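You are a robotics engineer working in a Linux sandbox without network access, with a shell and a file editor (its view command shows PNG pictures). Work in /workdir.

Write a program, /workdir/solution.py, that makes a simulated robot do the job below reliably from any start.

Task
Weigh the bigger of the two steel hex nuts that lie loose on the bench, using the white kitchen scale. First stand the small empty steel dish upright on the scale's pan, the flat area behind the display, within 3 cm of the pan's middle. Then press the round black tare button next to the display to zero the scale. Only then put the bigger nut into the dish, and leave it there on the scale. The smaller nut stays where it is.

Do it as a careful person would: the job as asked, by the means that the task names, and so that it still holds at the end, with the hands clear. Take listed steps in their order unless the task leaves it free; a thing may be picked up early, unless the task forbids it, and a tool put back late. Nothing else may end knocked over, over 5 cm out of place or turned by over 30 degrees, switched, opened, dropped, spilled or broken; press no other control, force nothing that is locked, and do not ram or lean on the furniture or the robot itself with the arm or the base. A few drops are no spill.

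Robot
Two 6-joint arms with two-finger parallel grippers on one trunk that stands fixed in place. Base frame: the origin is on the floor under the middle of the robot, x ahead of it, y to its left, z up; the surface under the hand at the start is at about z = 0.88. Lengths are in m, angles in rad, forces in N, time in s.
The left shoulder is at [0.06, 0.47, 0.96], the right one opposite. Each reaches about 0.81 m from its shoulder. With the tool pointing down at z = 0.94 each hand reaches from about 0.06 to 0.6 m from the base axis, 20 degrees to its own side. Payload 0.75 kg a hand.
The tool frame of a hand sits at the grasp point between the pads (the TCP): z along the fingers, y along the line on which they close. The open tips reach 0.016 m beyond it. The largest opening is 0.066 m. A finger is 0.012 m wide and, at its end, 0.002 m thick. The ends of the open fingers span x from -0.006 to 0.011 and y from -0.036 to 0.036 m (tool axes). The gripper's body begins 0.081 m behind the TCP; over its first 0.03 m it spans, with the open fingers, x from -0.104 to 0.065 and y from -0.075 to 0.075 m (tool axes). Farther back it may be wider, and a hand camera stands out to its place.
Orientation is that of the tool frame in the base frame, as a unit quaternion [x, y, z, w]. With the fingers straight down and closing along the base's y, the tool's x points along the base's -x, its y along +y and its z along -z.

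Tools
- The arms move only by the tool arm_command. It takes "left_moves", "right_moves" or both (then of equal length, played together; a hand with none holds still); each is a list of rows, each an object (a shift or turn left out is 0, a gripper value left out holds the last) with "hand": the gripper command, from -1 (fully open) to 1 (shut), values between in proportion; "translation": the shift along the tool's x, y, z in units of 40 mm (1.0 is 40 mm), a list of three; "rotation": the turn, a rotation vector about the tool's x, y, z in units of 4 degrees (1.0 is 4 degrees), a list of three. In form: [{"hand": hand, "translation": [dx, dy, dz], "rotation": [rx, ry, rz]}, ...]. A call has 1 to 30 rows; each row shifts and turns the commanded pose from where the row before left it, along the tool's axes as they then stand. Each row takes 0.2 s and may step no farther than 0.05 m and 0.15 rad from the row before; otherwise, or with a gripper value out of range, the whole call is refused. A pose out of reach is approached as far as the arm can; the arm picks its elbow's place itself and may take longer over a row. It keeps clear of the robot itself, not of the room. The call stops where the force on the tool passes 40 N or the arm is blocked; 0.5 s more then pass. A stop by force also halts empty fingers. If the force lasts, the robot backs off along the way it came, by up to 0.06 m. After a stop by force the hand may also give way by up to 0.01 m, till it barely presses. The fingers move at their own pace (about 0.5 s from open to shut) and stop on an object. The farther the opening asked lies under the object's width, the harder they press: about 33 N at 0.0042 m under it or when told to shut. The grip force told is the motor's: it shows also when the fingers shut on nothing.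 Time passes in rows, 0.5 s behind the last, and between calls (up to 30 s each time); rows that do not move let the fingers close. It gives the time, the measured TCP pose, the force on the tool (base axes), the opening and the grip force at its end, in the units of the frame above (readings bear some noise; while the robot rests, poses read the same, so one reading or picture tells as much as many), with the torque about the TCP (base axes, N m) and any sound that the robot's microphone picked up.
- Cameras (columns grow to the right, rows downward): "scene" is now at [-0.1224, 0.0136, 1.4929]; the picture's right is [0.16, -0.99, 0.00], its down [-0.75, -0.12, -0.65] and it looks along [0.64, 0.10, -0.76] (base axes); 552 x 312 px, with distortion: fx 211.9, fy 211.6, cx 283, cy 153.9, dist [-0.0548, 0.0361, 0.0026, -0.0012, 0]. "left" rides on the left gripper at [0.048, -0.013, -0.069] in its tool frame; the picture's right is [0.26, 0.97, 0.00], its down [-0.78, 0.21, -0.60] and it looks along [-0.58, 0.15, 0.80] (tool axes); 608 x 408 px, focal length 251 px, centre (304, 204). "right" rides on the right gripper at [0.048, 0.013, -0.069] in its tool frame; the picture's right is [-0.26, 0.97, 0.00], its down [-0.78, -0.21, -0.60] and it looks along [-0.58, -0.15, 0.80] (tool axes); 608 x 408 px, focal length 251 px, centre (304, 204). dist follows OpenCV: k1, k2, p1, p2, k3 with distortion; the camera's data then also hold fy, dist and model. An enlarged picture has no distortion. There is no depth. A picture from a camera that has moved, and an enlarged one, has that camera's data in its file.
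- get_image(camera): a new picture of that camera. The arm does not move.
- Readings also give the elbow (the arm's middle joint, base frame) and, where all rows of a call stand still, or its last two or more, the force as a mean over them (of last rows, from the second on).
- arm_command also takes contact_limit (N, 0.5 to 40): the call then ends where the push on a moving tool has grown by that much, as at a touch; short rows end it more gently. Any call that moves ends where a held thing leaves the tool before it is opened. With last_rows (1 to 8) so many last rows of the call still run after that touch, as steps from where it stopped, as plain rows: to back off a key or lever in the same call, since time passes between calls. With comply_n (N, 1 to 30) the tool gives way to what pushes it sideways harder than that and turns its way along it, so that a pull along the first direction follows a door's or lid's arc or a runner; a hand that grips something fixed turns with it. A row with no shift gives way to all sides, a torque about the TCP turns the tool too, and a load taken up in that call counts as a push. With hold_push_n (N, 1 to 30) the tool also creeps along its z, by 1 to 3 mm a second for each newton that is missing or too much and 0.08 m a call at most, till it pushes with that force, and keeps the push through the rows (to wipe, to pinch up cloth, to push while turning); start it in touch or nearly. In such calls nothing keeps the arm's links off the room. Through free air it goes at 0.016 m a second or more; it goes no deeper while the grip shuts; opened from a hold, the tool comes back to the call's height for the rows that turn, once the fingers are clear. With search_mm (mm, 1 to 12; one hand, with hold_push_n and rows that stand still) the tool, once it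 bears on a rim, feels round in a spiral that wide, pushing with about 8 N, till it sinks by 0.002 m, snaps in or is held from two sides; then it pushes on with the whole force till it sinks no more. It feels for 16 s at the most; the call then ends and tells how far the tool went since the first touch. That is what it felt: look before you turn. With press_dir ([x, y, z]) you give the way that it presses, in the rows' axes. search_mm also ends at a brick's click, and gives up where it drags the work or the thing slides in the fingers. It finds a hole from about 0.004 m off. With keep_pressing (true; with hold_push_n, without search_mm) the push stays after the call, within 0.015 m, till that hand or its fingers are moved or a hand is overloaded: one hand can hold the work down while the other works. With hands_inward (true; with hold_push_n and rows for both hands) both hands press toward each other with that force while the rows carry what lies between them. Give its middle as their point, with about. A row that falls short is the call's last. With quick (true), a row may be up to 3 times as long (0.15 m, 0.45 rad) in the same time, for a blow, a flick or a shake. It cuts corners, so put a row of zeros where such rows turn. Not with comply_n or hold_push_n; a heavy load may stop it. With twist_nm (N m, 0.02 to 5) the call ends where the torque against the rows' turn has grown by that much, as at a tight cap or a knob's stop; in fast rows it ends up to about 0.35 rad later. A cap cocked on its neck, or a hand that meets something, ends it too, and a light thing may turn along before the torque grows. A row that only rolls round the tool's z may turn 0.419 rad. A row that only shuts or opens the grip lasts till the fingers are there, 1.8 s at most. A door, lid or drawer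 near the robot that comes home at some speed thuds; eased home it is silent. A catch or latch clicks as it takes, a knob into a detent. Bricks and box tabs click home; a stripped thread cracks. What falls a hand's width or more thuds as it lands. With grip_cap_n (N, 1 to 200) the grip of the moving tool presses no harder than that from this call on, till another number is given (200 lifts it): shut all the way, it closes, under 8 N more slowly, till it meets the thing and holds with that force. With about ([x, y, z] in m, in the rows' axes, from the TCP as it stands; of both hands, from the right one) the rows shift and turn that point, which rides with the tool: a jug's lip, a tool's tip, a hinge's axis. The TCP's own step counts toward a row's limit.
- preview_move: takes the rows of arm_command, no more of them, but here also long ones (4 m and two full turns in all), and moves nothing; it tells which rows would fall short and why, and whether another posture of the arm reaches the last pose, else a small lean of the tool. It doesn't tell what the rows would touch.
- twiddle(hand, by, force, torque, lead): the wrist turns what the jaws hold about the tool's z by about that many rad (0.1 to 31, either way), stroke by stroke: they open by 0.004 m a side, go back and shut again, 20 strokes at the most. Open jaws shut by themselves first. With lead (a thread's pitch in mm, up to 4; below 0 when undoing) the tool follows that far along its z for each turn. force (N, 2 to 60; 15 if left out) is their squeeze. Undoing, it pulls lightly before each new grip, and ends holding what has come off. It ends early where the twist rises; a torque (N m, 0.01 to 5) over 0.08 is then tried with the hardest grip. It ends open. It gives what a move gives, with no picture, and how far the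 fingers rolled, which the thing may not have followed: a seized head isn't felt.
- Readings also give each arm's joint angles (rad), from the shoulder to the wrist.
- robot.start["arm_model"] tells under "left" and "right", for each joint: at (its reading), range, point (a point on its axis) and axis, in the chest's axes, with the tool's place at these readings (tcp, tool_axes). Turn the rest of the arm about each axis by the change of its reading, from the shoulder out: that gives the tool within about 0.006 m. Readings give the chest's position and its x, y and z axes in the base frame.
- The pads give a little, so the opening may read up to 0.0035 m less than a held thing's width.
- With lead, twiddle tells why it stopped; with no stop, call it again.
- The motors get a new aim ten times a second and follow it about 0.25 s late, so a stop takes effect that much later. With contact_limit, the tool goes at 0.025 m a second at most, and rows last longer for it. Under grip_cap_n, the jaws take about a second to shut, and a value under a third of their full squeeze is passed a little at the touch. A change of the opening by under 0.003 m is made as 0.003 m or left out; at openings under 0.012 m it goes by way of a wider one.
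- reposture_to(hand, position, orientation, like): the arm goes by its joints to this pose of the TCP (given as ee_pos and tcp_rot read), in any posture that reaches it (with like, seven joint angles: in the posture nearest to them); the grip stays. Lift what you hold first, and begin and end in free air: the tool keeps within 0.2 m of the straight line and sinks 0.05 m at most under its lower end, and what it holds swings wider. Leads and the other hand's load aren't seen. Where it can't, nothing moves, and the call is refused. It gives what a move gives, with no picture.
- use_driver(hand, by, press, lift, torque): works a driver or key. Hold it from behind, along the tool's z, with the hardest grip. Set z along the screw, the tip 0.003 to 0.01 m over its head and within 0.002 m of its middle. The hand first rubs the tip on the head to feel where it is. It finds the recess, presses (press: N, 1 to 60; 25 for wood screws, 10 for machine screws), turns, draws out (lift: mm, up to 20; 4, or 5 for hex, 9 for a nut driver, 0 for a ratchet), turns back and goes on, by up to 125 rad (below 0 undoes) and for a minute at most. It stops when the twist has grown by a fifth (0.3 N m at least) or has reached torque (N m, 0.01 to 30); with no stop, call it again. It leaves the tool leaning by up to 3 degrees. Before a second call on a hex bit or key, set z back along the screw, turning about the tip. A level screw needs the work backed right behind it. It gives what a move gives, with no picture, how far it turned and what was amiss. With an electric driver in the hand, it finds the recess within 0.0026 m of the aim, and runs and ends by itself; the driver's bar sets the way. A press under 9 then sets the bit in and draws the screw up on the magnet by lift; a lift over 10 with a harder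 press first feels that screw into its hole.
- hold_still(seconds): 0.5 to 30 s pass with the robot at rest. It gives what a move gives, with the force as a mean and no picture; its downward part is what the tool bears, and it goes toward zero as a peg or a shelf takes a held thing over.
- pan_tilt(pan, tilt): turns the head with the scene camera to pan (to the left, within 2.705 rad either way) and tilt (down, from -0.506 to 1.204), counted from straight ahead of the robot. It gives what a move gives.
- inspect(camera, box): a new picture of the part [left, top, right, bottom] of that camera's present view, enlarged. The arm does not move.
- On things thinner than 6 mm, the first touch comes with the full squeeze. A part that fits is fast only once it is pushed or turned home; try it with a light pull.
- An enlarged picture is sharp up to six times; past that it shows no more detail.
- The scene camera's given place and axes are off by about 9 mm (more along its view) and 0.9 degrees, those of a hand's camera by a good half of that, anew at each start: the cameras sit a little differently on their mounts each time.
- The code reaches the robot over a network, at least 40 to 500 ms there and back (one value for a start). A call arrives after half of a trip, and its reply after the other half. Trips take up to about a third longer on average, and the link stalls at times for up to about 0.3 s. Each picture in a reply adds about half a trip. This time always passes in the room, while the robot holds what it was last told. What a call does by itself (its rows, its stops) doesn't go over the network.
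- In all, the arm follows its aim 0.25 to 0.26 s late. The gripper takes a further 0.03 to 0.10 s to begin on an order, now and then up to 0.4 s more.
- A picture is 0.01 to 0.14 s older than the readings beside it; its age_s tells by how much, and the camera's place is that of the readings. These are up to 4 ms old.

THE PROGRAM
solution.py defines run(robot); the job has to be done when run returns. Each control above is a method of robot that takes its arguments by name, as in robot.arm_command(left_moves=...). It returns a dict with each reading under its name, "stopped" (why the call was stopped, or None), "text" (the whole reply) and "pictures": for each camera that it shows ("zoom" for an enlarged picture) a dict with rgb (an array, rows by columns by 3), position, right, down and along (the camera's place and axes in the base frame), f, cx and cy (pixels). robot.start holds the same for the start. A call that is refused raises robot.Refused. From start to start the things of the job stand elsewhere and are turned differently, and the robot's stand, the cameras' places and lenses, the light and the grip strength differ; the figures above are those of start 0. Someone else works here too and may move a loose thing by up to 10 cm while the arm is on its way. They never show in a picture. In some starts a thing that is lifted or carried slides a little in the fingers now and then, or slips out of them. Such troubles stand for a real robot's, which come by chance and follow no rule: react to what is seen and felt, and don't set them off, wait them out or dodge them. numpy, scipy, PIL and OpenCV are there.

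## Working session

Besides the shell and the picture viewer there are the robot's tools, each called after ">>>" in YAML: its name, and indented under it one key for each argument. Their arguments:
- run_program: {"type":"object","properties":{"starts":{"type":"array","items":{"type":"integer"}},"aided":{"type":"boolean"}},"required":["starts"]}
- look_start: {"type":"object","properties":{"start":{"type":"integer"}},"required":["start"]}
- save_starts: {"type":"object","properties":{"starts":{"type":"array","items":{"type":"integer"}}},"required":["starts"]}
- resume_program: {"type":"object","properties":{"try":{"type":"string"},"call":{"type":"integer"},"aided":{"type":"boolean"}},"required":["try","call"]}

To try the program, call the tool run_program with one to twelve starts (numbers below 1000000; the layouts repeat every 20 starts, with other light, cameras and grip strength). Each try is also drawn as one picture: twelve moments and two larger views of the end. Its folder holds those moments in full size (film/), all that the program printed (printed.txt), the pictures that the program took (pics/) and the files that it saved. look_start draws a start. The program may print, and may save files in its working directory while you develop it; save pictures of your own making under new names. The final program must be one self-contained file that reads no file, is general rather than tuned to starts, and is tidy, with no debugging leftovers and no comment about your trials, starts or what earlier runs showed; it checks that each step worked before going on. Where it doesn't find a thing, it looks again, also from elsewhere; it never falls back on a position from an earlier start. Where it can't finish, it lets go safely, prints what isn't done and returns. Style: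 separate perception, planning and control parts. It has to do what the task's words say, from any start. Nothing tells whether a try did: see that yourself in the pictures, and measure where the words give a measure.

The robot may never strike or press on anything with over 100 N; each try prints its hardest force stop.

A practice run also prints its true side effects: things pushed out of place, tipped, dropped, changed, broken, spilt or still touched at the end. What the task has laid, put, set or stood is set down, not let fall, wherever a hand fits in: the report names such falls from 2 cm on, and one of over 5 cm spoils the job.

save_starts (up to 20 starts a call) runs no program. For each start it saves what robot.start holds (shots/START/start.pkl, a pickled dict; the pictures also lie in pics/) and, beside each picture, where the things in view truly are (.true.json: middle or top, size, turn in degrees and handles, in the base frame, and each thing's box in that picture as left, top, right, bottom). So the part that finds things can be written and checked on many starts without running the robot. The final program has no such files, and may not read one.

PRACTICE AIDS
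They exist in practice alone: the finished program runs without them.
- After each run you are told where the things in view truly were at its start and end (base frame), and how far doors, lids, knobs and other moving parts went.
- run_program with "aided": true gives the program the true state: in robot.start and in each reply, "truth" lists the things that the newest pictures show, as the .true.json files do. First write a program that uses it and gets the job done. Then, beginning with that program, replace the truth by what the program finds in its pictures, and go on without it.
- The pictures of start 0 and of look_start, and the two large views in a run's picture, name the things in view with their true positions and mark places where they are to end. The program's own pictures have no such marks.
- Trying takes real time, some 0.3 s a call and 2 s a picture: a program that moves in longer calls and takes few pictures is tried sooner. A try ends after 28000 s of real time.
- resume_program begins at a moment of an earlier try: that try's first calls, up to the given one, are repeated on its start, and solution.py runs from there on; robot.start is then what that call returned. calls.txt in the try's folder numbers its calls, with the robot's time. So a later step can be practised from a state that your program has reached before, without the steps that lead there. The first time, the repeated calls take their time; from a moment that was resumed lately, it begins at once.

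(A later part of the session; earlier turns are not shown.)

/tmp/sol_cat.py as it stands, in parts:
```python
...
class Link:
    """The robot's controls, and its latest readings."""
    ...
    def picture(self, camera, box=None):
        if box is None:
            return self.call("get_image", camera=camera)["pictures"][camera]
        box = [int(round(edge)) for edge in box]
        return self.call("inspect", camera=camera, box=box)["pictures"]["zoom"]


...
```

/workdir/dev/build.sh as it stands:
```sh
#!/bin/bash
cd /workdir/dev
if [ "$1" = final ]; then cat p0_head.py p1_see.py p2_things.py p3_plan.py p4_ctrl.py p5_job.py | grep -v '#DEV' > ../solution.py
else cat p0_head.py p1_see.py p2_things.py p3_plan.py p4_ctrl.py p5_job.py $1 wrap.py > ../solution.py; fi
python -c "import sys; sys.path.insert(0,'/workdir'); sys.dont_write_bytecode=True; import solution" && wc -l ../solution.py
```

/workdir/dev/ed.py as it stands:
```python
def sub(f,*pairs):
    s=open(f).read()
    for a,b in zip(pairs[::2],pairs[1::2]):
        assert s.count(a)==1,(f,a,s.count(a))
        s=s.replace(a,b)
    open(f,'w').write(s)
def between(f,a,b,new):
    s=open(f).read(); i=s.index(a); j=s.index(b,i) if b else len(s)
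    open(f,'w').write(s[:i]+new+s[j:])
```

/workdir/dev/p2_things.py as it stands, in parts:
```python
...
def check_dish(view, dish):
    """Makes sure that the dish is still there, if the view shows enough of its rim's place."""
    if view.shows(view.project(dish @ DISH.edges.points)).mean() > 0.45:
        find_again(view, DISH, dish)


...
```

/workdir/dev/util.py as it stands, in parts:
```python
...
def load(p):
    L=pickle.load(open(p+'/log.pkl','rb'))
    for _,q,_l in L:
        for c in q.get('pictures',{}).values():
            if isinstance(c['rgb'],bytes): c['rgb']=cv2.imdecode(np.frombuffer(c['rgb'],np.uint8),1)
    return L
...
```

>>> run_program:
  starts: [103,113,115,21,22,23]

```text
start 103: the program ran to its end; ended at 93 s after 71 calls; force stops 0; side effects: none; picture: runs/026_start103/film.png
truly, at the start (base frame, m): grit dish middle [0.365, -0.18, 0.898], turned 73.0 degrees; kitchen scale pan top [0.358, 0.06, 0.898], turned -90.0 degrees; kitchen scale tare button middle [0.254, 0.005, 0.899], slid to -0.0 (shut 0.0, open 0.002); m-sixteen hex nut middle [0.377, 0.182, 0.886], turned -129.0 degrees; kitchen scale middle [0.34, 0.06, 0.889], turned -90.0 degrees; right wire nail middle [0.51, 0.155, 0.926], slid to 0.0 (shut 0.0, open 0.016); plywood feeder base middle [0.52, -0.21, 0.886], turned -87.0 degrees; left wire nail middle [0.51, 0.225, 0.926], slid to 0.0 (shut 0.0, open 0.016); nailed rail middle [0.51, 0.19, 0.897], turned -90.0 degrees; m-ten hex nut middle [0.36, 0.31, 0.884], turned -90.0 degrees; mesh vent frame middle [0.545, -0.01, 0.889], turned -92.0 degrees; beech makers plaque middle [0.51, -0.37, 0.887], turned -93.0 degrees; beech peg middle [0.59, 0.19, 0.926], slid to 0.0 (shut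 0.0, open 0.014); pegged joint middle [0.59, 0.19, 0.9], turned -90.0 degrees; glue gun switch middle [0.654, -0.26, 0.921], turned to -0.0 degrees (shut 0.0, open 60.0); screwed cleat middle [0.51, 0.36, 0.897], turned -90.0 degrees
truly, at the end (base frame, m): grit dish middle [0.356, 0.061, 0.916], turned 62.0 degrees; kitchen scale pan top [0.358, 0.06, 0.898], turned -90.0 degrees; kitchen scale tare button middle [0.254, 0.005, 0.899], slid to -0.0 (shut 0.0, open 0.002); m-sixteen hex nut middle [0.356, 0.06, 0.908], turned -120.0 degrees; m-ten hex nut middle [0.36, 0.31, 0.884], turned -90.0 degrees; screwed cleat middle [0.51, 0.36, 0.897], turned -90.0 degrees; beech makers plaque middle [0.51, -0.37, 0.887], turned -93.0 degrees; nailed rail middle [0.51, 0.19, 0.897], turned -90.0 degrees; plywood feeder base middle [0.52, -0.21, 0.886], turned -87.0 degrees; old batten middle [0.585, 0.36, 0.897], turned -90.0 degrees; rough ramp board middle [0.33, -0.62, 0.889], turned 0.0 degrees; kitchen scale middle [0.34, 0.06, 0.889], turned -90.0 degrees; pegged joint middle [0.59, 0.19, 0.9], turned -90.0 degrees; rough spare door middle [0.535, 0.56, 0.886], turned -88.0 degrees; oak sample middle [0.56, -0.54, 0.892], turned 0.0 degrees; glue gun switch middle [0.654, -0.26, 0.921], turned to -0.0 degrees (shut 0.0, open 60.0)
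truly, parts that move: kitchen scale tare button slides from 0 (shut) to 2 (open) mm: -0 at the start, -0 to 2 on the way, -0 at the end; right wire nail slides from 0 (shut) to 16 (open) mm: 0 at the start, 0 to 0 on the way, 0 at the end; left wire nail slides from 0 (shut) to 16 (open) mm: 0 at the start, 0 to 0 on the way, 0 at the end; beech peg slides from 0 (shut) to 14 (open) mm: 0 at the start, 0 to 0 on the way, 0 at the end; glue gun switch turns from 0 (shut) to 60 (open) degrees: -0 at the start, -0 to -0 on the way, -0 at the end; left wood screw slides from 0 (shut) to 18 (open) mm: -0 at the start, -0 to -0 on the way, -0 at the end; right wood screw slides from 0 (shut) to 18 (open) mm: -0 at the start, -0 to -0 on the way, -0 at the end; glue gun trigger slides from 0 (shut) to 14 (open) mm: -0 at the start, -0 to -0 on the way, -0 at the end
Done: the bigger nut lies in the dish on the tared scale.

start 113: the program ran to its end; ended at 92 s after 72 calls; force stops 0; side effects: none; picture: runs/026_start113/film.png
truly, at the start (base frame, m): grit dish middle [0.388, -0.229, 0.898], turned -26.0 degrees; kitchen scale pan top [0.358, 0.06, 0.898], turned -90.0 degrees; kitchen scale tare button middle [0.254, 0.005, 0.899], slid to -0.0 (shut 0.0, open 0.002); m-sixteen hex nut middle [0.313, 0.368, 0.886], turned -125.0 degrees; kitchen scale middle [0.34, 0.06, 0.889], turned -90.0 degrees; right wire nail middle [0.51, 0.155, 0.926], slid to 0.0 (shut 0.0, open 0.016); m-ten hex nut middle [0.36, 0.31, 0.884], turned -90.0 degrees; left wire nail middle [0.51, 0.225, 0.926], slid to 0.0 (shut 0.0, open 0.016); nailed rail middle [0.51, 0.19, 0.897], turned -90.0 degrees; plywood feeder base middle [0.52, -0.21, 0.886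], turned -87.0 degrees; mesh vent frame middle [0.545, -0.01, 0.889], turned -92.0 degrees; right wood screw middle [0.51, 0.32, 0.925], slid to -0.0 (shut 0.0, open 0.018); beech peg middle [0.59, 0.19, 0.926], slid to 0.0 (shut 0.0, open 0.014); pegged joint middle [0.59, 0.19, 0.9], turned -90.0 degrees; screwed cleat middle [0.51, 0.36, 0.897], turned -90.0 degrees; beech makers plaque middle [0.51, -0.37, 0.887], turned -93.0 degrees
truly, at the end (base frame, m): grit dish middle [0.359, 0.059, 0.916], turned -42.0 degrees; kitchen scale pan top [0.358, 0.06, 0.898], turned -90.0 degrees; m-sixteen hex nut middle [0.359, 0.058, 0.908], turned -150.0 degrees; left wire nail middle [0.51, 0.225, 0.926], slid to 0.0 (shut 0.0, open 0.016); screwed cleat middle [0.51, 0.36, 0.897], turned -90.0 degrees; beech makers plaque middle [0.51, -0.37, 0.887], turned -93.0 degrees; nailed rail middle [0.51, 0.19, 0.897], turned -90.0 degrees; plywood feeder base middle [0.52, -0.21, 0.886], turned -87.0 degrees; old batten middle [0.585, 0.36, 0.897], turned -90.0 degrees; kitchen scale middle [0.34, 0.06, 0.889], turned -90.0 degrees; rough ramp board middle [0.33, -0.62, 0.889], turned 0.0 degrees; pegged joint middle [0.59, 0.19, 0.9], turned -90.0 degrees; oak sample middle [0.56, -0.54, 0.892], turned 0.0 degrees; rough spare door middle [0.535, 0.56, 0.886], turned -88.0 degrees; glue gun switch middle [0.654, -0.26, 0.921], turned to -0.0 degrees (shut 0.0, open 60.0); glue gun middle [0.702, -0.245, 0.897], turned 90.0 degrees
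truly, parts that move: kitchen scale tare button slides from 0 (shut) to 2 (open) mm: -0 at the start, -0 to 2 on the way, -0 at the end; right wire nail slides from 0 (shut) to 16 (open) mm: 0 at the start, 0 to 0 on the way, 0 at the end; left wire nail slides from 0 (shut) to 16 (open) mm: 0 at the start, 0 to 0 on the way, 0 at the end; right wood screw slides from 0 (shut) to 18 (open) mm: -0 at the start, -0 to -0 on the way, -0 at the end; beech peg slides from 0 (shut) to 14 (open) mm: 0 at the start, 0 to 0 on the way, 0 at the end; left wood screw slides from 0 (shut) to 18 (open) mm: -0 at the start, -0 to -0 on the way, -0 at the end; glue gun switch turns from 0 (shut) to 60 (open) degrees: -0 at the start, -0 to -0 on the way, -0 at the end; glue gun trigger slides from 0 (shut) to 14 (open) mm: -0 at the start, -0 to -0 on the way, -0 at the end
Done: the bigger nut lies in the dish on the tared scale.

start 115: the program ran to its end; ended at 92 s after 75 calls; force stops 0; side effects: none; picture: runs/026_start115/film.png
truly, at the start (base frame, m): grit dish middle [0.427, -0.225, 0.898], turned 146.0 degrees; kitchen scale pan top [0.458, 0.01, 0.898], turned -90.0 degrees; kitchen scale tare button middle [0.354, -0.045, 0.899], slid to -0.0 (shut 0.0, open 0.002); m-sixteen hex nut middle [0.498, 0.254, 0.886], turned 178.0 degrees; kitchen scale middle [0.44, 0.01, 0.889], turned -90.0 degrees; m-ten hex nut middle [0.46, 0.26, 0.884], turned -90.0 degrees; right wire nail middle [0.61, 0.105, 0.926], slid to 0.0 (shut 0.0, open 0.016); left wire nail middle [0.61, 0.175, 0.926], slid to 0.0 (shut 0.0, open 0.016); plywood feeder base middle [0.62, -0.26, 0.886], turned -87.0 degrees; nailed rail middle [0.61, 0.14, 0.897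], turned -90.0 degrees; mesh vent frame middle [0.645, -0.06, 0.889], turned -92.0 degrees; right wood screw middle [0.61, 0.27, 0.925], slid to -0.0 (shut 0.0, open 0.018); screwed cleat middle [0.61, 0.31, 0.897], turned -90.0 degrees; beech makers plaque middle [0.61, -0.42, 0.887], turned -93.0 degrees; beech peg middle [0.69, 0.14, 0.926], slid to 0.0 (shut 0.0, open 0.014)
truly, at the end (base frame, m): grit dish middle [0.455, 0.01, 0.916], turned 133.0 degrees; kitchen scale pan top [0.458, 0.01, 0.898], turned -90.0 degrees; kitchen scale tare button middle [0.354, -0.045, 0.899], slid to -0.0 (shut 0.0, open 0.002); m-sixteen hex nut middle [0.461, 0.002, 0.908], turned 136.0 degrees; m-ten hex nut middle [0.46, 0.26, 0.884], turned -90.0 degrees; screwed cleat middle [0.61, 0.31, 0.897], turned -90.0 degrees; beech makers plaque middle [0.61, -0.42, 0.887], turned -93.0 degrees; plywood feeder base middle [0.62, -0.26, 0.886], turned -87.0 degrees; rough ramp board middle [0.43, -0.67, 0.889], turned 0.0 degrees; nailed rail middle [0.61, 0.14, 0.897], turned -90.0 degrees; right wire nail middle [0.61, 0.105, 0.926], slid to 0.0 (shut 0.0, open 0.016); kitchen scale middle [0.44, 0.01, 0.889], turned -90.0 degrees; rough spare door middle [0.635, 0.51, 0.886], turned -88.0 degrees
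truly, parts that move: kitchen scale tare button slides from 0 (shut) to 2 (open) mm: -0 at the start, -0 to 2 on the way, -0 at the end; right wire nail slides from 0 (shut) to 16 (open) mm: 0 at the start, 0 to 0 on the way, 0 at the end; left wire nail slides from 0 (shut) to 16 (open) mm: 0 at the start, 0 to 0 on the way, 0 at the end; right wood screw slides from 0 (shut) to 18 (open) mm: -0 at the start, -0 to -0 on the way, -0 at the end; beech peg slides from 0 (shut) to 14 (open) mm: 0 at the start, 0 to 0 on the way, 0 at the end; left wood screw slides from 0 (shut) to 18 (open) mm: -0 at the start, -0 to -0 on the way, -0 at the end; glue gun switch turns from 0 (shut) to 60 (open) degrees: -0 at the start, -0 to -0 on the way, -0 at the end; top right bench drawer slides from 0 (shut) to 421 (open) mm: 0 at the start, 0 to 0 on the way, 0 at the end
Done: the bigger nut lies in the dish on the tared scale.

start 21: the program ran to its end; ended at 82 s after 72 calls; force stops 0; side effects: none; picture: runs/026_start21/film.png
truly, at the start (base frame, m): grit dish middle [0.342, -0.248, 0.898], turned -60.0 degrees; kitchen scale pan top [0.358, 0.06, 0.898], turned -90.0 degrees; kitchen scale tare button middle [0.254, 0.005, 0.899], slid to -0.0 (shut 0.0, open 0.002); m-sixteen hex nut middle [0.348, 0.209, 0.886], turned 33.0 degrees; kitchen scale middle [0.34, 0.06, 0.889], turned -90.0 degrees; right wire nail middle [0.51, 0.155, 0.926], slid to 0.0 (shut 0.0, open 0.016); plywood feeder base middle [0.52, -0.21, 0.886], turned -87.0 degrees; left wire nail middle [0.51, 0.225, 0.926], slid to 0.0 (shut 0.0, open 0.016); nailed rail middle [0.51, 0.19, 0.897], turned -90.0 degrees; m-ten hex nut middle [0.36, 0.31, 0.884],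 turned -90.0 degrees; mesh vent frame middle [0.545, -0.01, 0.889], turned -92.0 degrees; beech makers plaque middle [0.51, -0.37, 0.887], turned -93.0 degrees; beech peg middle [0.59, 0.19, 0.926], slid to 0.0 (shut 0.0, open 0.014); pegged joint middle [0.59, 0.19, 0.9], turned -90.0 degrees; glue gun switch middle [0.654, -0.26, 0.921], turned to -0.0 degrees (shut 0.0, open 60.0); screwed cleat middle [0.51, 0.36, 0.897], turned -90.0 degrees
truly, at the end (base frame, m): grit dish middle [0.358, 0.063, 0.916], turned -71.0 degrees; kitchen scale pan top [0.358, 0.06, 0.898], turned -90.0 degrees; kitchen scale tare button middle [0.254, 0.005, 0.899], slid to -0.0 (shut 0.0, open 0.002); m-sixteen hex nut middle [0.359, 0.059, 0.908], turned 16.0 degrees; m-ten hex nut middle [0.36, 0.31, 0.884], turned -90.0 degrees; screwed cleat middle [0.51, 0.36, 0.897], turned -90.0 degrees; beech makers plaque middle [0.51, -0.37, 0.887], turned -93.0 degrees; plywood feeder base middle [0.52, -0.21, 0.886], turned -87.0 degrees; right wire nail middle [0.51, 0.155, 0.926], slid to 0.0 (shut 0.0, open 0.016); nailed rail middle [0.51, 0.19, 0.897], turned -90.0 degrees; old batten middle [0.585, 0.36, 0.897], turned -90.0 degrees; beech peg middle [0.59, 0.19, 0.926], slid to 0.0 (shut 0.0, open 0.014); rough spare door middle [0.535, 0.56, 0.886], turned -88.0 degrees; pegged joint middle [0.59, 0.19, 0.9], turned -90.0 degrees; rough ramp board middle [0.33, -0.62, 0.889], turned 0.0 degrees; glue gun switch middle [0.654, -0.26, 0.921], turned to -0.0 degrees (shut 0.0, open 60.0)
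truly, parts that move: kitchen scale tare button slides from 0 (shut) to 2 (open) mm: -0 at the start, -0 to 2 on the way, -0 at the end; right wire nail slides from 0 (shut) to 16 (open) mm: 0 at the start, 0 to 0 on the way, 0 at the end; left wire nail slides from 0 (shut) to 16 (open) mm: 0 at the start, 0 to 0 on the way, 0 at the end; beech peg slides from 0 (shut) to 14 (open) mm: 0 at the start, 0 to 0 on the way, 0 at the end; glue gun switch turns from 0 (shut) to 60 (open) degrees: -0 at the start, -0 to -0 on the way, -0 at the end; right wood screw slides from 0 (shut) to 18 (open) mm: -0 at the start, -0 to -0 on the way, -0 at the end; old screw slides from 0 (shut) to 18 (open) mm: 18 at the start, 18 to 18 on the way, 18 at the end; left wood screw slides from 0 (shut) to 18 (open) mm: -0 at the start, -0 to -0 on the way, -0 at the end
Done: the bigger nut lies in the dish on the tared scale.

start 22: the program ran to its end; ended at 126 s after 83 calls; force stops 0; side effects: none; picture: runs/026_start22/film.png
truly, at the start (base frame, m): grit dish middle [0.311, -0.253, 0.898], turned -113.0 degrees; kitchen scale pan top [0.358, 0.06, 0.898], turned -90.0 degrees; kitchen scale tare button middle [0.254, 0.005, 0.899], slid to -0.0 (shut 0.0, open 0.002); m-sixteen hex nut middle [0.251, 0.201, 0.886], turned -7.0 degrees; kitchen scale middle [0.34, 0.06, 0.889], turned -90.0 degrees; right wire nail middle [0.51, 0.155, 0.926], slid to 0.0 (shut 0.0, open 0.016); plywood feeder base middle [0.52, -0.21, 0.886], turned -87.0 degrees; m-ten hex nut middle [0.36, 0.31, 0.884], turned -90.0 degrees; left wire nail middle [0.51, 0.225, 0.926], slid to 0.0 (shut 0.0, open 0.016); nailed rail middle [0.51, 0.19, 0.897], turned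 -90.0 degrees; beech makers plaque middle [0.51, -0.37, 0.887], turned -93.0 degrees; mesh vent frame middle [0.545, -0.01, 0.889], turned -92.0 degrees; right wood screw middle [0.51, 0.32, 0.925], slid to -0.0 (shut 0.0, open 0.018); beech peg middle [0.59, 0.19, 0.926], slid to 0.0 (shut 0.0, open 0.014); pegged joint middle [0.59, 0.19, 0.9], turned -90.0 degrees; glue gun switch middle [0.654, -0.26, 0.921], turned to -0.0 degrees (shut 0.0, open 60.0)
truly, at the end (base frame, m): grit dish middle [0.356, 0.06, 0.916], turned -129.0 degrees; kitchen scale pan top [0.358, 0.06, 0.898], turned -90.0 degrees; kitchen scale tare button middle [0.254, 0.005, 0.899], slid to -0.0 (shut 0.0, open 0.002); m-sixteen hex nut middle [0.357, 0.061, 0.908], turned -1.0 degrees; m-ten hex nut middle [0.36, 0.31, 0.884], turned -90.0 degrees; screwed cleat middle [0.51, 0.36, 0.897], turned -90.0 degrees; beech makers plaque middle [0.51, -0.37, 0.887], turned -93.0 degrees; nailed rail middle [0.51, 0.19, 0.897], turned -90.0 degrees; old batten middle [0.585, 0.36, 0.897], turned -90.0 degrees; plywood feeder base middle [0.52, -0.21, 0.886], turned -87.0 degrees; kitchen scale middle [0.34, 0.06, 0.889], turned -90.0 degrees; rough ramp board middle [0.33, -0.62, 0.889], turned 0.0 degrees; pegged joint middle [0.59, 0.19, 0.9], turned -90.0 degrees; oak sample middle [0.56, -0.54, 0.892], turned 0.0 degrees; rough spare door middle [0.535, 0.56, 0.886], turned -88.0 degrees; glue gun switch middle [0.654, -0.26, 0.921], turned to -0.0 degrees (shut 0.0, open 60.0)
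truly, parts that move: kitchen scale tare button slides from 0 (shut) to 2 (open) mm: -0 at the start, -0 to 2 on the way, -0 at the end; right wire nail slides from 0 (shut) to 16 (open) mm: 0 at the start, 0 to 0 on the way, 0 at the end; left wire nail slides from 0 (shut) to 16 (open) mm: 0 at the start, 0 to 0 on the way, 0 at the end; right wood screw slides from 0 (shut) to 18 (open) mm: -0 at the start, -0 to -0 on the way, -0 at the end; beech peg slides from 0 (shut) to 14 (open) mm: 0 at the start, 0 to 0 on the way, 0 at the end; glue gun switch turns from 0 (shut) to 60 (open) degrees: -0 at the start, -0 to -0 on the way, -0 at the end; left wood screw slides from 0 (shut) to 18 (open) mm: -0 at the start, -0 to -0 on the way, -0 at the end; old screw slides from 0 (shut) to 18 (open) mm: 18 at the start, 18 to 18 on the way, 18 at the end
Looking again: the dish is no longer where it was.
Done: the bigger nut lies in the dish on the tared scale.

start 23: the program ran to its end; ended at 95 s after 73 calls; force stops 0; side effects: none; picture: runs/026_start23/film.png
truly, at the start (base frame, m): grit dish middle [0.365, -0.18, 0.898], turned 73.0 degrees; kitchen scale pan top [0.358, 0.06, 0.898], turned -90.0 degrees; kitchen scale tare button middle [0.254, 0.005, 0.899], slid to -0.0 (shut 0.0, open 0.002); m-sixteen hex nut middle [0.377, 0.182, 0.886], turned -129.0 degrees; kitchen scale middle [0.34, 0.06, 0.889], turned -90.0 degrees; right wire nail middle [0.51, 0.155, 0.926], slid to 0.0 (shut 0.0, open 0.016); plywood feeder base middle [0.52, -0.21, 0.886], turned -87.0 degrees; m-ten hex nut middle [0.36, 0.31, 0.884], turned -90.0 degrees; left wire nail middle [0.51, 0.225, 0.926], slid to 0.0 (shut 0.0, open 0.016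); nailed rail middle [0.51, 0.19, 0.897], turned -90.0 degrees; beech makers plaque middle [0.51, -0.37, 0.887], turned -93.0 degrees; mesh vent frame middle [0.545, -0.01, 0.889], turned -92.0 degrees; beech peg middle [0.59, 0.19, 0.926], slid to 0.0 (shut 0.0, open 0.014); pegged joint middle [0.59, 0.19, 0.9], turned -90.0 degrees; glue gun switch middle [0.654, -0.26, 0.921], turned to -0.0 degrees (shut 0.0, open 60.0); screwed cleat middle [0.51, 0.36, 0.897], turned -90.0 degrees
truly, at the end (base frame, m): grit dish middle [0.356, 0.063, 0.916], turned 60.0 degrees; kitchen scale pan top [0.358, 0.06, 0.898], turned -90.0 degrees; kitchen scale tare button middle [0.254, 0.005, 0.899], slid to -0.0 (shut 0.0, open 0.002); m-sixteen hex nut middle [0.357, 0.061, 0.908], turned -120.0 degrees; screwed cleat middle [0.51, 0.36, 0.897], turned -90.0 degrees; beech makers plaque middle [0.51, -0.37, 0.887], turned -93.0 degrees; plywood feeder base middle [0.52, -0.21, 0.886], turned -87.0 degrees; right wire nail middle [0.51, 0.155, 0.926], slid to 0.0 (shut 0.0, open 0.016); nailed rail middle [0.51, 0.19, 0.897], turned -90.0 degrees; old batten middle [0.585, 0.36, 0.897], turned -90.0 degrees; rough ramp board middle [0.33, -0.62, 0.889], turned 0.0 degrees; kitchen scale middle [0.34, 0.06, 0.889], turned -90.0 degrees; rough spare door middle [0.535, 0.56, 0.886], turned -88.0 degrees; pegged joint middle [0.59, 0.19, 0.9], turned -90.0 degrees; oak sample middle [0.56, -0.54, 0.892], turned 0.0 degrees; glue gun switch middle [0.654, -0.26, 0.921], turned to -0.0 degrees (shut 0.0, open 60.0)
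truly, parts that move: kitchen scale tare button slides from 0 (shut) to 2 (open) mm: -0 at the start, -0 to 2 on the way, -0 at the end; right wire nail slides from 0 (shut) to 16 (open) mm: 0 at the start, 0 to 0 on the way, 0 at the end; left wire nail slides from 0 (shut) to 16 (open) mm: 0 at the start, 0 to 0 on the way, 0 at the end; beech peg slides from 0 (shut) to 14 (open) mm: 0 at the start, 0 to 0 on the way, 0 at the end; glue gun switch turns from 0 (shut) to 60 (open) degrees: -0 at the start, -0 to -0 on the way, -0 at the end; left wood screw slides from 0 (shut) to 18 (open) mm: -0 at the start, -0 to -0 on the way, -0 at the end; right wood screw slides from 0 (shut) to 18 (open) mm: -0 at the start, -0 to -0 on the way, -0 at the end; glue gun trigger slides from 0 (shut) to 14 (open) mm: -0 at the start, -0 to -0 on the way, -0 at the end
Done: the bigger nut lies in the dish on the tared scale.
```

```bash
cd /workdir/dev && for d in ../runs/026_*; do echo $d | sed 's/.*_//'; grep rimshare $d/notes.txt | sed 's/.*rimshare//; s/np.float64//; s/array//' | tr '\n' '|'; echo; done; python - <<'E'
import pickle,numpy as np
s=pickle.load(open('../shots/0/start.pkl','rb'))
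def plain(x):
    if isinstance(x,dict): return {k:plain(v) for k,v in x.items()}
    return np.asarray(x).tolist() if not isinstance(x,str) else x
open('x_resume.py','w').write('''
_MODEL=%r
_init=Link.__init__
def _resumed(self,robot):
    _init(self,robot)
    self.readings.update(robot.hold_still(seconds=0.5)); self.readings['arm_model']=_MODEL
    self.readings['pictures']={side:self.picture(side) for side in ('left','right')}
Link.__init__=_resumed
'''%plain(s['arm_model']))
E
./build.sh x_resume.py; sed -n 26,31p ../runs/024_start115/calls.txt;  sed -n 26,31p ../runs/024_start113/calls.txt
```

```text
start103
 0.08 0.53 [-0.0009 -0.0005  0.0007]| 0.045 0.5 [-0.001  -0.001   0.0007]| 0.025 0.14 None| nut ((0.26), ([ 0.0051, -0.0074, -0.0044]))| nut ((0.7), ([-0.0022,  0.0016,  0.0031]))|
start113
 0.08 0.86 [-0.0011 -0.0002  0.002 ]| 0.045 0.4 [-0.0011 -0.0005  0.0025]| 0.025 0.44 [-0.0009 -0.0004  0.0023]| nut ((0.11), None)| nut ((0.71), ([-0.0004,  0.0001, -0.0002]))|
start115
 0.08 1.0 [-0.0003 -0.0001  0.0009]| 0.045 1.0 [0.0007 0.0007 0.0005]| 0.025 0.02 None| nut ((0.11), None)| nut ((0.56), ([0.0005, 0.    , 0.0002]))|
start21
 0.08 0.59 [-0.0007 -0.0008  0.0004]| 0.045 0.48 [-0.0008 -0.0009  0.0006]| 0.025 0.02 None| nut ((0.28), None)| nut ((0.71), ([-0.0011,  0.0004,  0.0002]))|
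start22
 0.08 0.55 [-0.0012 -0.0002  0.002 ]| 0.045 0.24 None| 0.025 0.23 None| nut ((0.54), ([0.0002, 0.0008, 0.0017]))| nut ((0.6), ([-0.0009, -0.0011, -0.0011]))|
start23
 0.08 0.39 [-0.0009 -0.0005  0.0009]| 0.045 0.53 [-0.0013 -0.0009  0.0009]| 0.025 0.0 None| nut ((0.25), ([-0.0003,  0.0008, -0.0003]))| nut ((0.76), ([-0.0007,  0.001 ,  0.0001]))|
1568 ../solution.py
26 26.8 s arm_command
27 29.1 s arm_command
28 30.3 s arm_command
29 32.9 s arm_command
30 36.3 s arm_command
31 36.4 s inspect
26 30.8 s arm_command
27 33.5 s arm_command
28 37.2 s arm_command
29 37.3 s inspect
30 37.6 s inspect
31 37.8 s inspect
```

```bash
cd /workdir/dev && python - <<'E'
from ed import *
sub('p2_things.py','.mean() > 0.45:\n        find_again','.mean() > 0.38:\n        find_again')
E
./build.sh x_resume.py
```

```text
1568 ../solution.py
```

>>> resume_program:
  try: "024_start115"
  call: 30

```text
start 115: the program ran to its end; ended at 137 s after 88 calls; force stops 0; side effects: none; picture: runs/027_start115/film.png
truly, at the start (base frame, m): grit dish middle [0.427, -0.225, 0.898], turned 146.0 degrees; kitchen scale pan top [0.458, 0.01, 0.898], turned -90.0 degrees; kitchen scale tare button middle [0.354, -0.045, 0.899], slid to -0.0 (shut 0.0, open 0.002); m-sixteen hex nut middle [0.498, 0.254, 0.886], turned 178.0 degrees; kitchen scale middle [0.44, 0.01, 0.889], turned -90.0 degrees; m-ten hex nut middle [0.46, 0.26, 0.884], turned -90.0 degrees; right wire nail middle [0.61, 0.105, 0.926], slid to 0.0 (shut 0.0, open 0.016); left wire nail middle [0.61, 0.175, 0.926], slid to 0.0 (shut 0.0, open 0.016); plywood feeder base middle [0.62, -0.26, 0.886], turned -87.0 degrees; nailed rail middle [0.61, 0.14, 0.897], turned -90.0 degrees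; mesh vent frame middle [0.645, -0.06, 0.889], turned -92.0 degrees; right wood screw middle [0.61, 0.27, 0.925], slid to -0.0 (shut 0.0, open 0.018); screwed cleat middle [0.61, 0.31, 0.897], turned -90.0 degrees; beech makers plaque middle [0.61, -0.42, 0.887], turned -93.0 degrees; beech peg middle [0.69, 0.14, 0.926], slid to 0.0 (shut 0.0, open 0.014)
truly, at the end (base frame, m): grit dish middle [0.459, 0.008, 0.916], turned 144.0 degrees; kitchen scale pan top [0.458, 0.01, 0.898], turned -90.0 degrees; kitchen scale tare button middle [0.354, -0.045, 0.899], slid to -0.0 (shut 0.0, open 0.002); m-sixteen hex nut middle [0.464, 0.001, 0.908], turned 135.0 degrees; m-ten hex nut middle [0.46, 0.26, 0.884], turned -90.0 degrees; screwed cleat middle [0.61, 0.31, 0.897], turned -90.0 degrees; beech makers plaque middle [0.61, -0.42, 0.887], turned -93.0 degrees; plywood feeder base middle [0.62, -0.26, 0.886], turned -87.0 degrees; rough ramp board middle [0.43, -0.67, 0.889], turned 0.0 degrees; nailed rail middle [0.61, 0.14, 0.897], turned -90.0 degrees; right wire nail middle [0.61, 0.105, 0.926], slid to 0.0 (shut 0.0, open 0.016); kitchen scale middle [0.44, 0.01, 0.889], turned -90.0 degrees; rough spare door middle [0.635, 0.51, 0.886], turned -88.0 degrees; old batten middle [0.685, 0.31, 0.897], turned -90.0 degrees
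truly, parts that move: kitchen scale tare button slides from 0 (shut) to 2 (open) mm: -0 at the start, -0 to 2 on the way, -0 at the end; right wire nail slides from 0 (shut) to 16 (open) mm: 0 at the start, 0 to 0 on the way, 0 at the end; left wire nail slides from 0 (shut) to 16 (open) mm: 0 at the start, 0 to 0 on the way, 0 at the end; right wood screw slides from 0 (shut) to 18 (open) mm: -0 at the start, -0 to -0 on the way, -0 at the end; beech peg slides from 0 (shut) to 14 (open) mm: 0 at the start, 0 to 0 on the way, 0 at the end; left wood screw slides from 0 (shut) to 18 (open) mm: -0 at the start, -0 to -0 on the way, -0 at the end; glue gun switch turns from 0 (shut) to 60 (open) degrees: -0 at the start, -0 to -0 on the way, -0 at the end; top right bench drawer slides from 0 (shut) to 421 (open) mm: 0 at the start, 0 to 0 on the way, 0 at the end
Looking again: the dish is no longer where it was.
Done: the bigger nut lies in the dish on the tared scale.
```

```bash
cd /workdir/dev && ./build.sh final && cp ../solution.py final_v2.py && diff final_v1.py final_v2.py; awk 'length>100' ../solution.py | wc -l; grep -n -E "note\(|#DEV|pickle|open\(|truth" ../solution.py; python -m pyflakes ../solution.py 2>&1 | head
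```

```text
1506 ../solution.py
720a721,734
> def find_again(view, shape, pose):
>     """The shape's pose in a close view, which has to show it about where it was."""
>     seen = find_near(view, shape, pose, 0.02)
>     if not seen or flat_distance(seen.p, pose.p) > 0.015:
>         raise Trouble(f"the {shape.name} is no longer where it was")
>     return seen
> 
> 
> def check_dish(view, dish):
>     """Makes sure that the dish is still there, if the view shows enough of its rim's place."""
>     if view.shows(view.project(dish @ DISH.edges.points)).mean() > 0.38:
>         find_again(view, DISH, dish)
> 
> 
1367,1369c1381
<             seen = find_near(self.watch.look(hand, shape.hull(pose), *hidden), shape, pose, 0.02)
<             if not seen or flat_distance(seen.p, pose.p) > 0.015:
<                 raise Trouble(f"the {shape.name} is no longer where it was")
---
>             seen = find_again(self.watch.look(hand, shape.hull(pose), *hidden), shape, pose)
1405c1417
<         for height, opening in ((0.08, MAX_OPENING), (0.025, 0.0)):
---
>         for height, opening in ((0.08, MAX_OPENING), (0.045, MAX_OPENING), (0.025, 0.0)):
1407c1419
<             self.watch.look(hand, DISH.hull(layout.dish))
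---
>             view = self.watch.look(hand, DISH.hull(layout.dish))
1409a1422
>             check_dish(view, layout.dish)
1428,1429c1441
<         self._check_nut(hand)
<         self.watch.look(hand, hand.pose @ held, DISH.hull(layout.dish))
---
>         check_dish(self._look_past_nut(hand, held, layout.dish), layout.dish)
1432,1436c1444
<         self._check_nut(hand)
<         view = self.watch.look(hand, hand.pose @ held, DISH.hull(layout.dish))
<         rim = find_near(view.without(hand.pose @ held), DISH, layout.dish, 0.02)
<         if not rim:
<             raise Trouble("the dish is no longer where it was")
---
>         rim = find_again(self._look_past_nut(hand, held, layout.dish), DISH, layout.dish)
1445a1454,1459
> 
>     def _look_past_nut(self, hand, held, dish):
>         """The hand's view without the nut, on which held gives points in the tool frame."""
>         self._check_nut(hand)
>         view = self.watch.look(hand, hand.pose @ held, DISH.hull(dish))
>         return view.without(hand.pose @ held)
0
python3.13: No module named pyflakes
```

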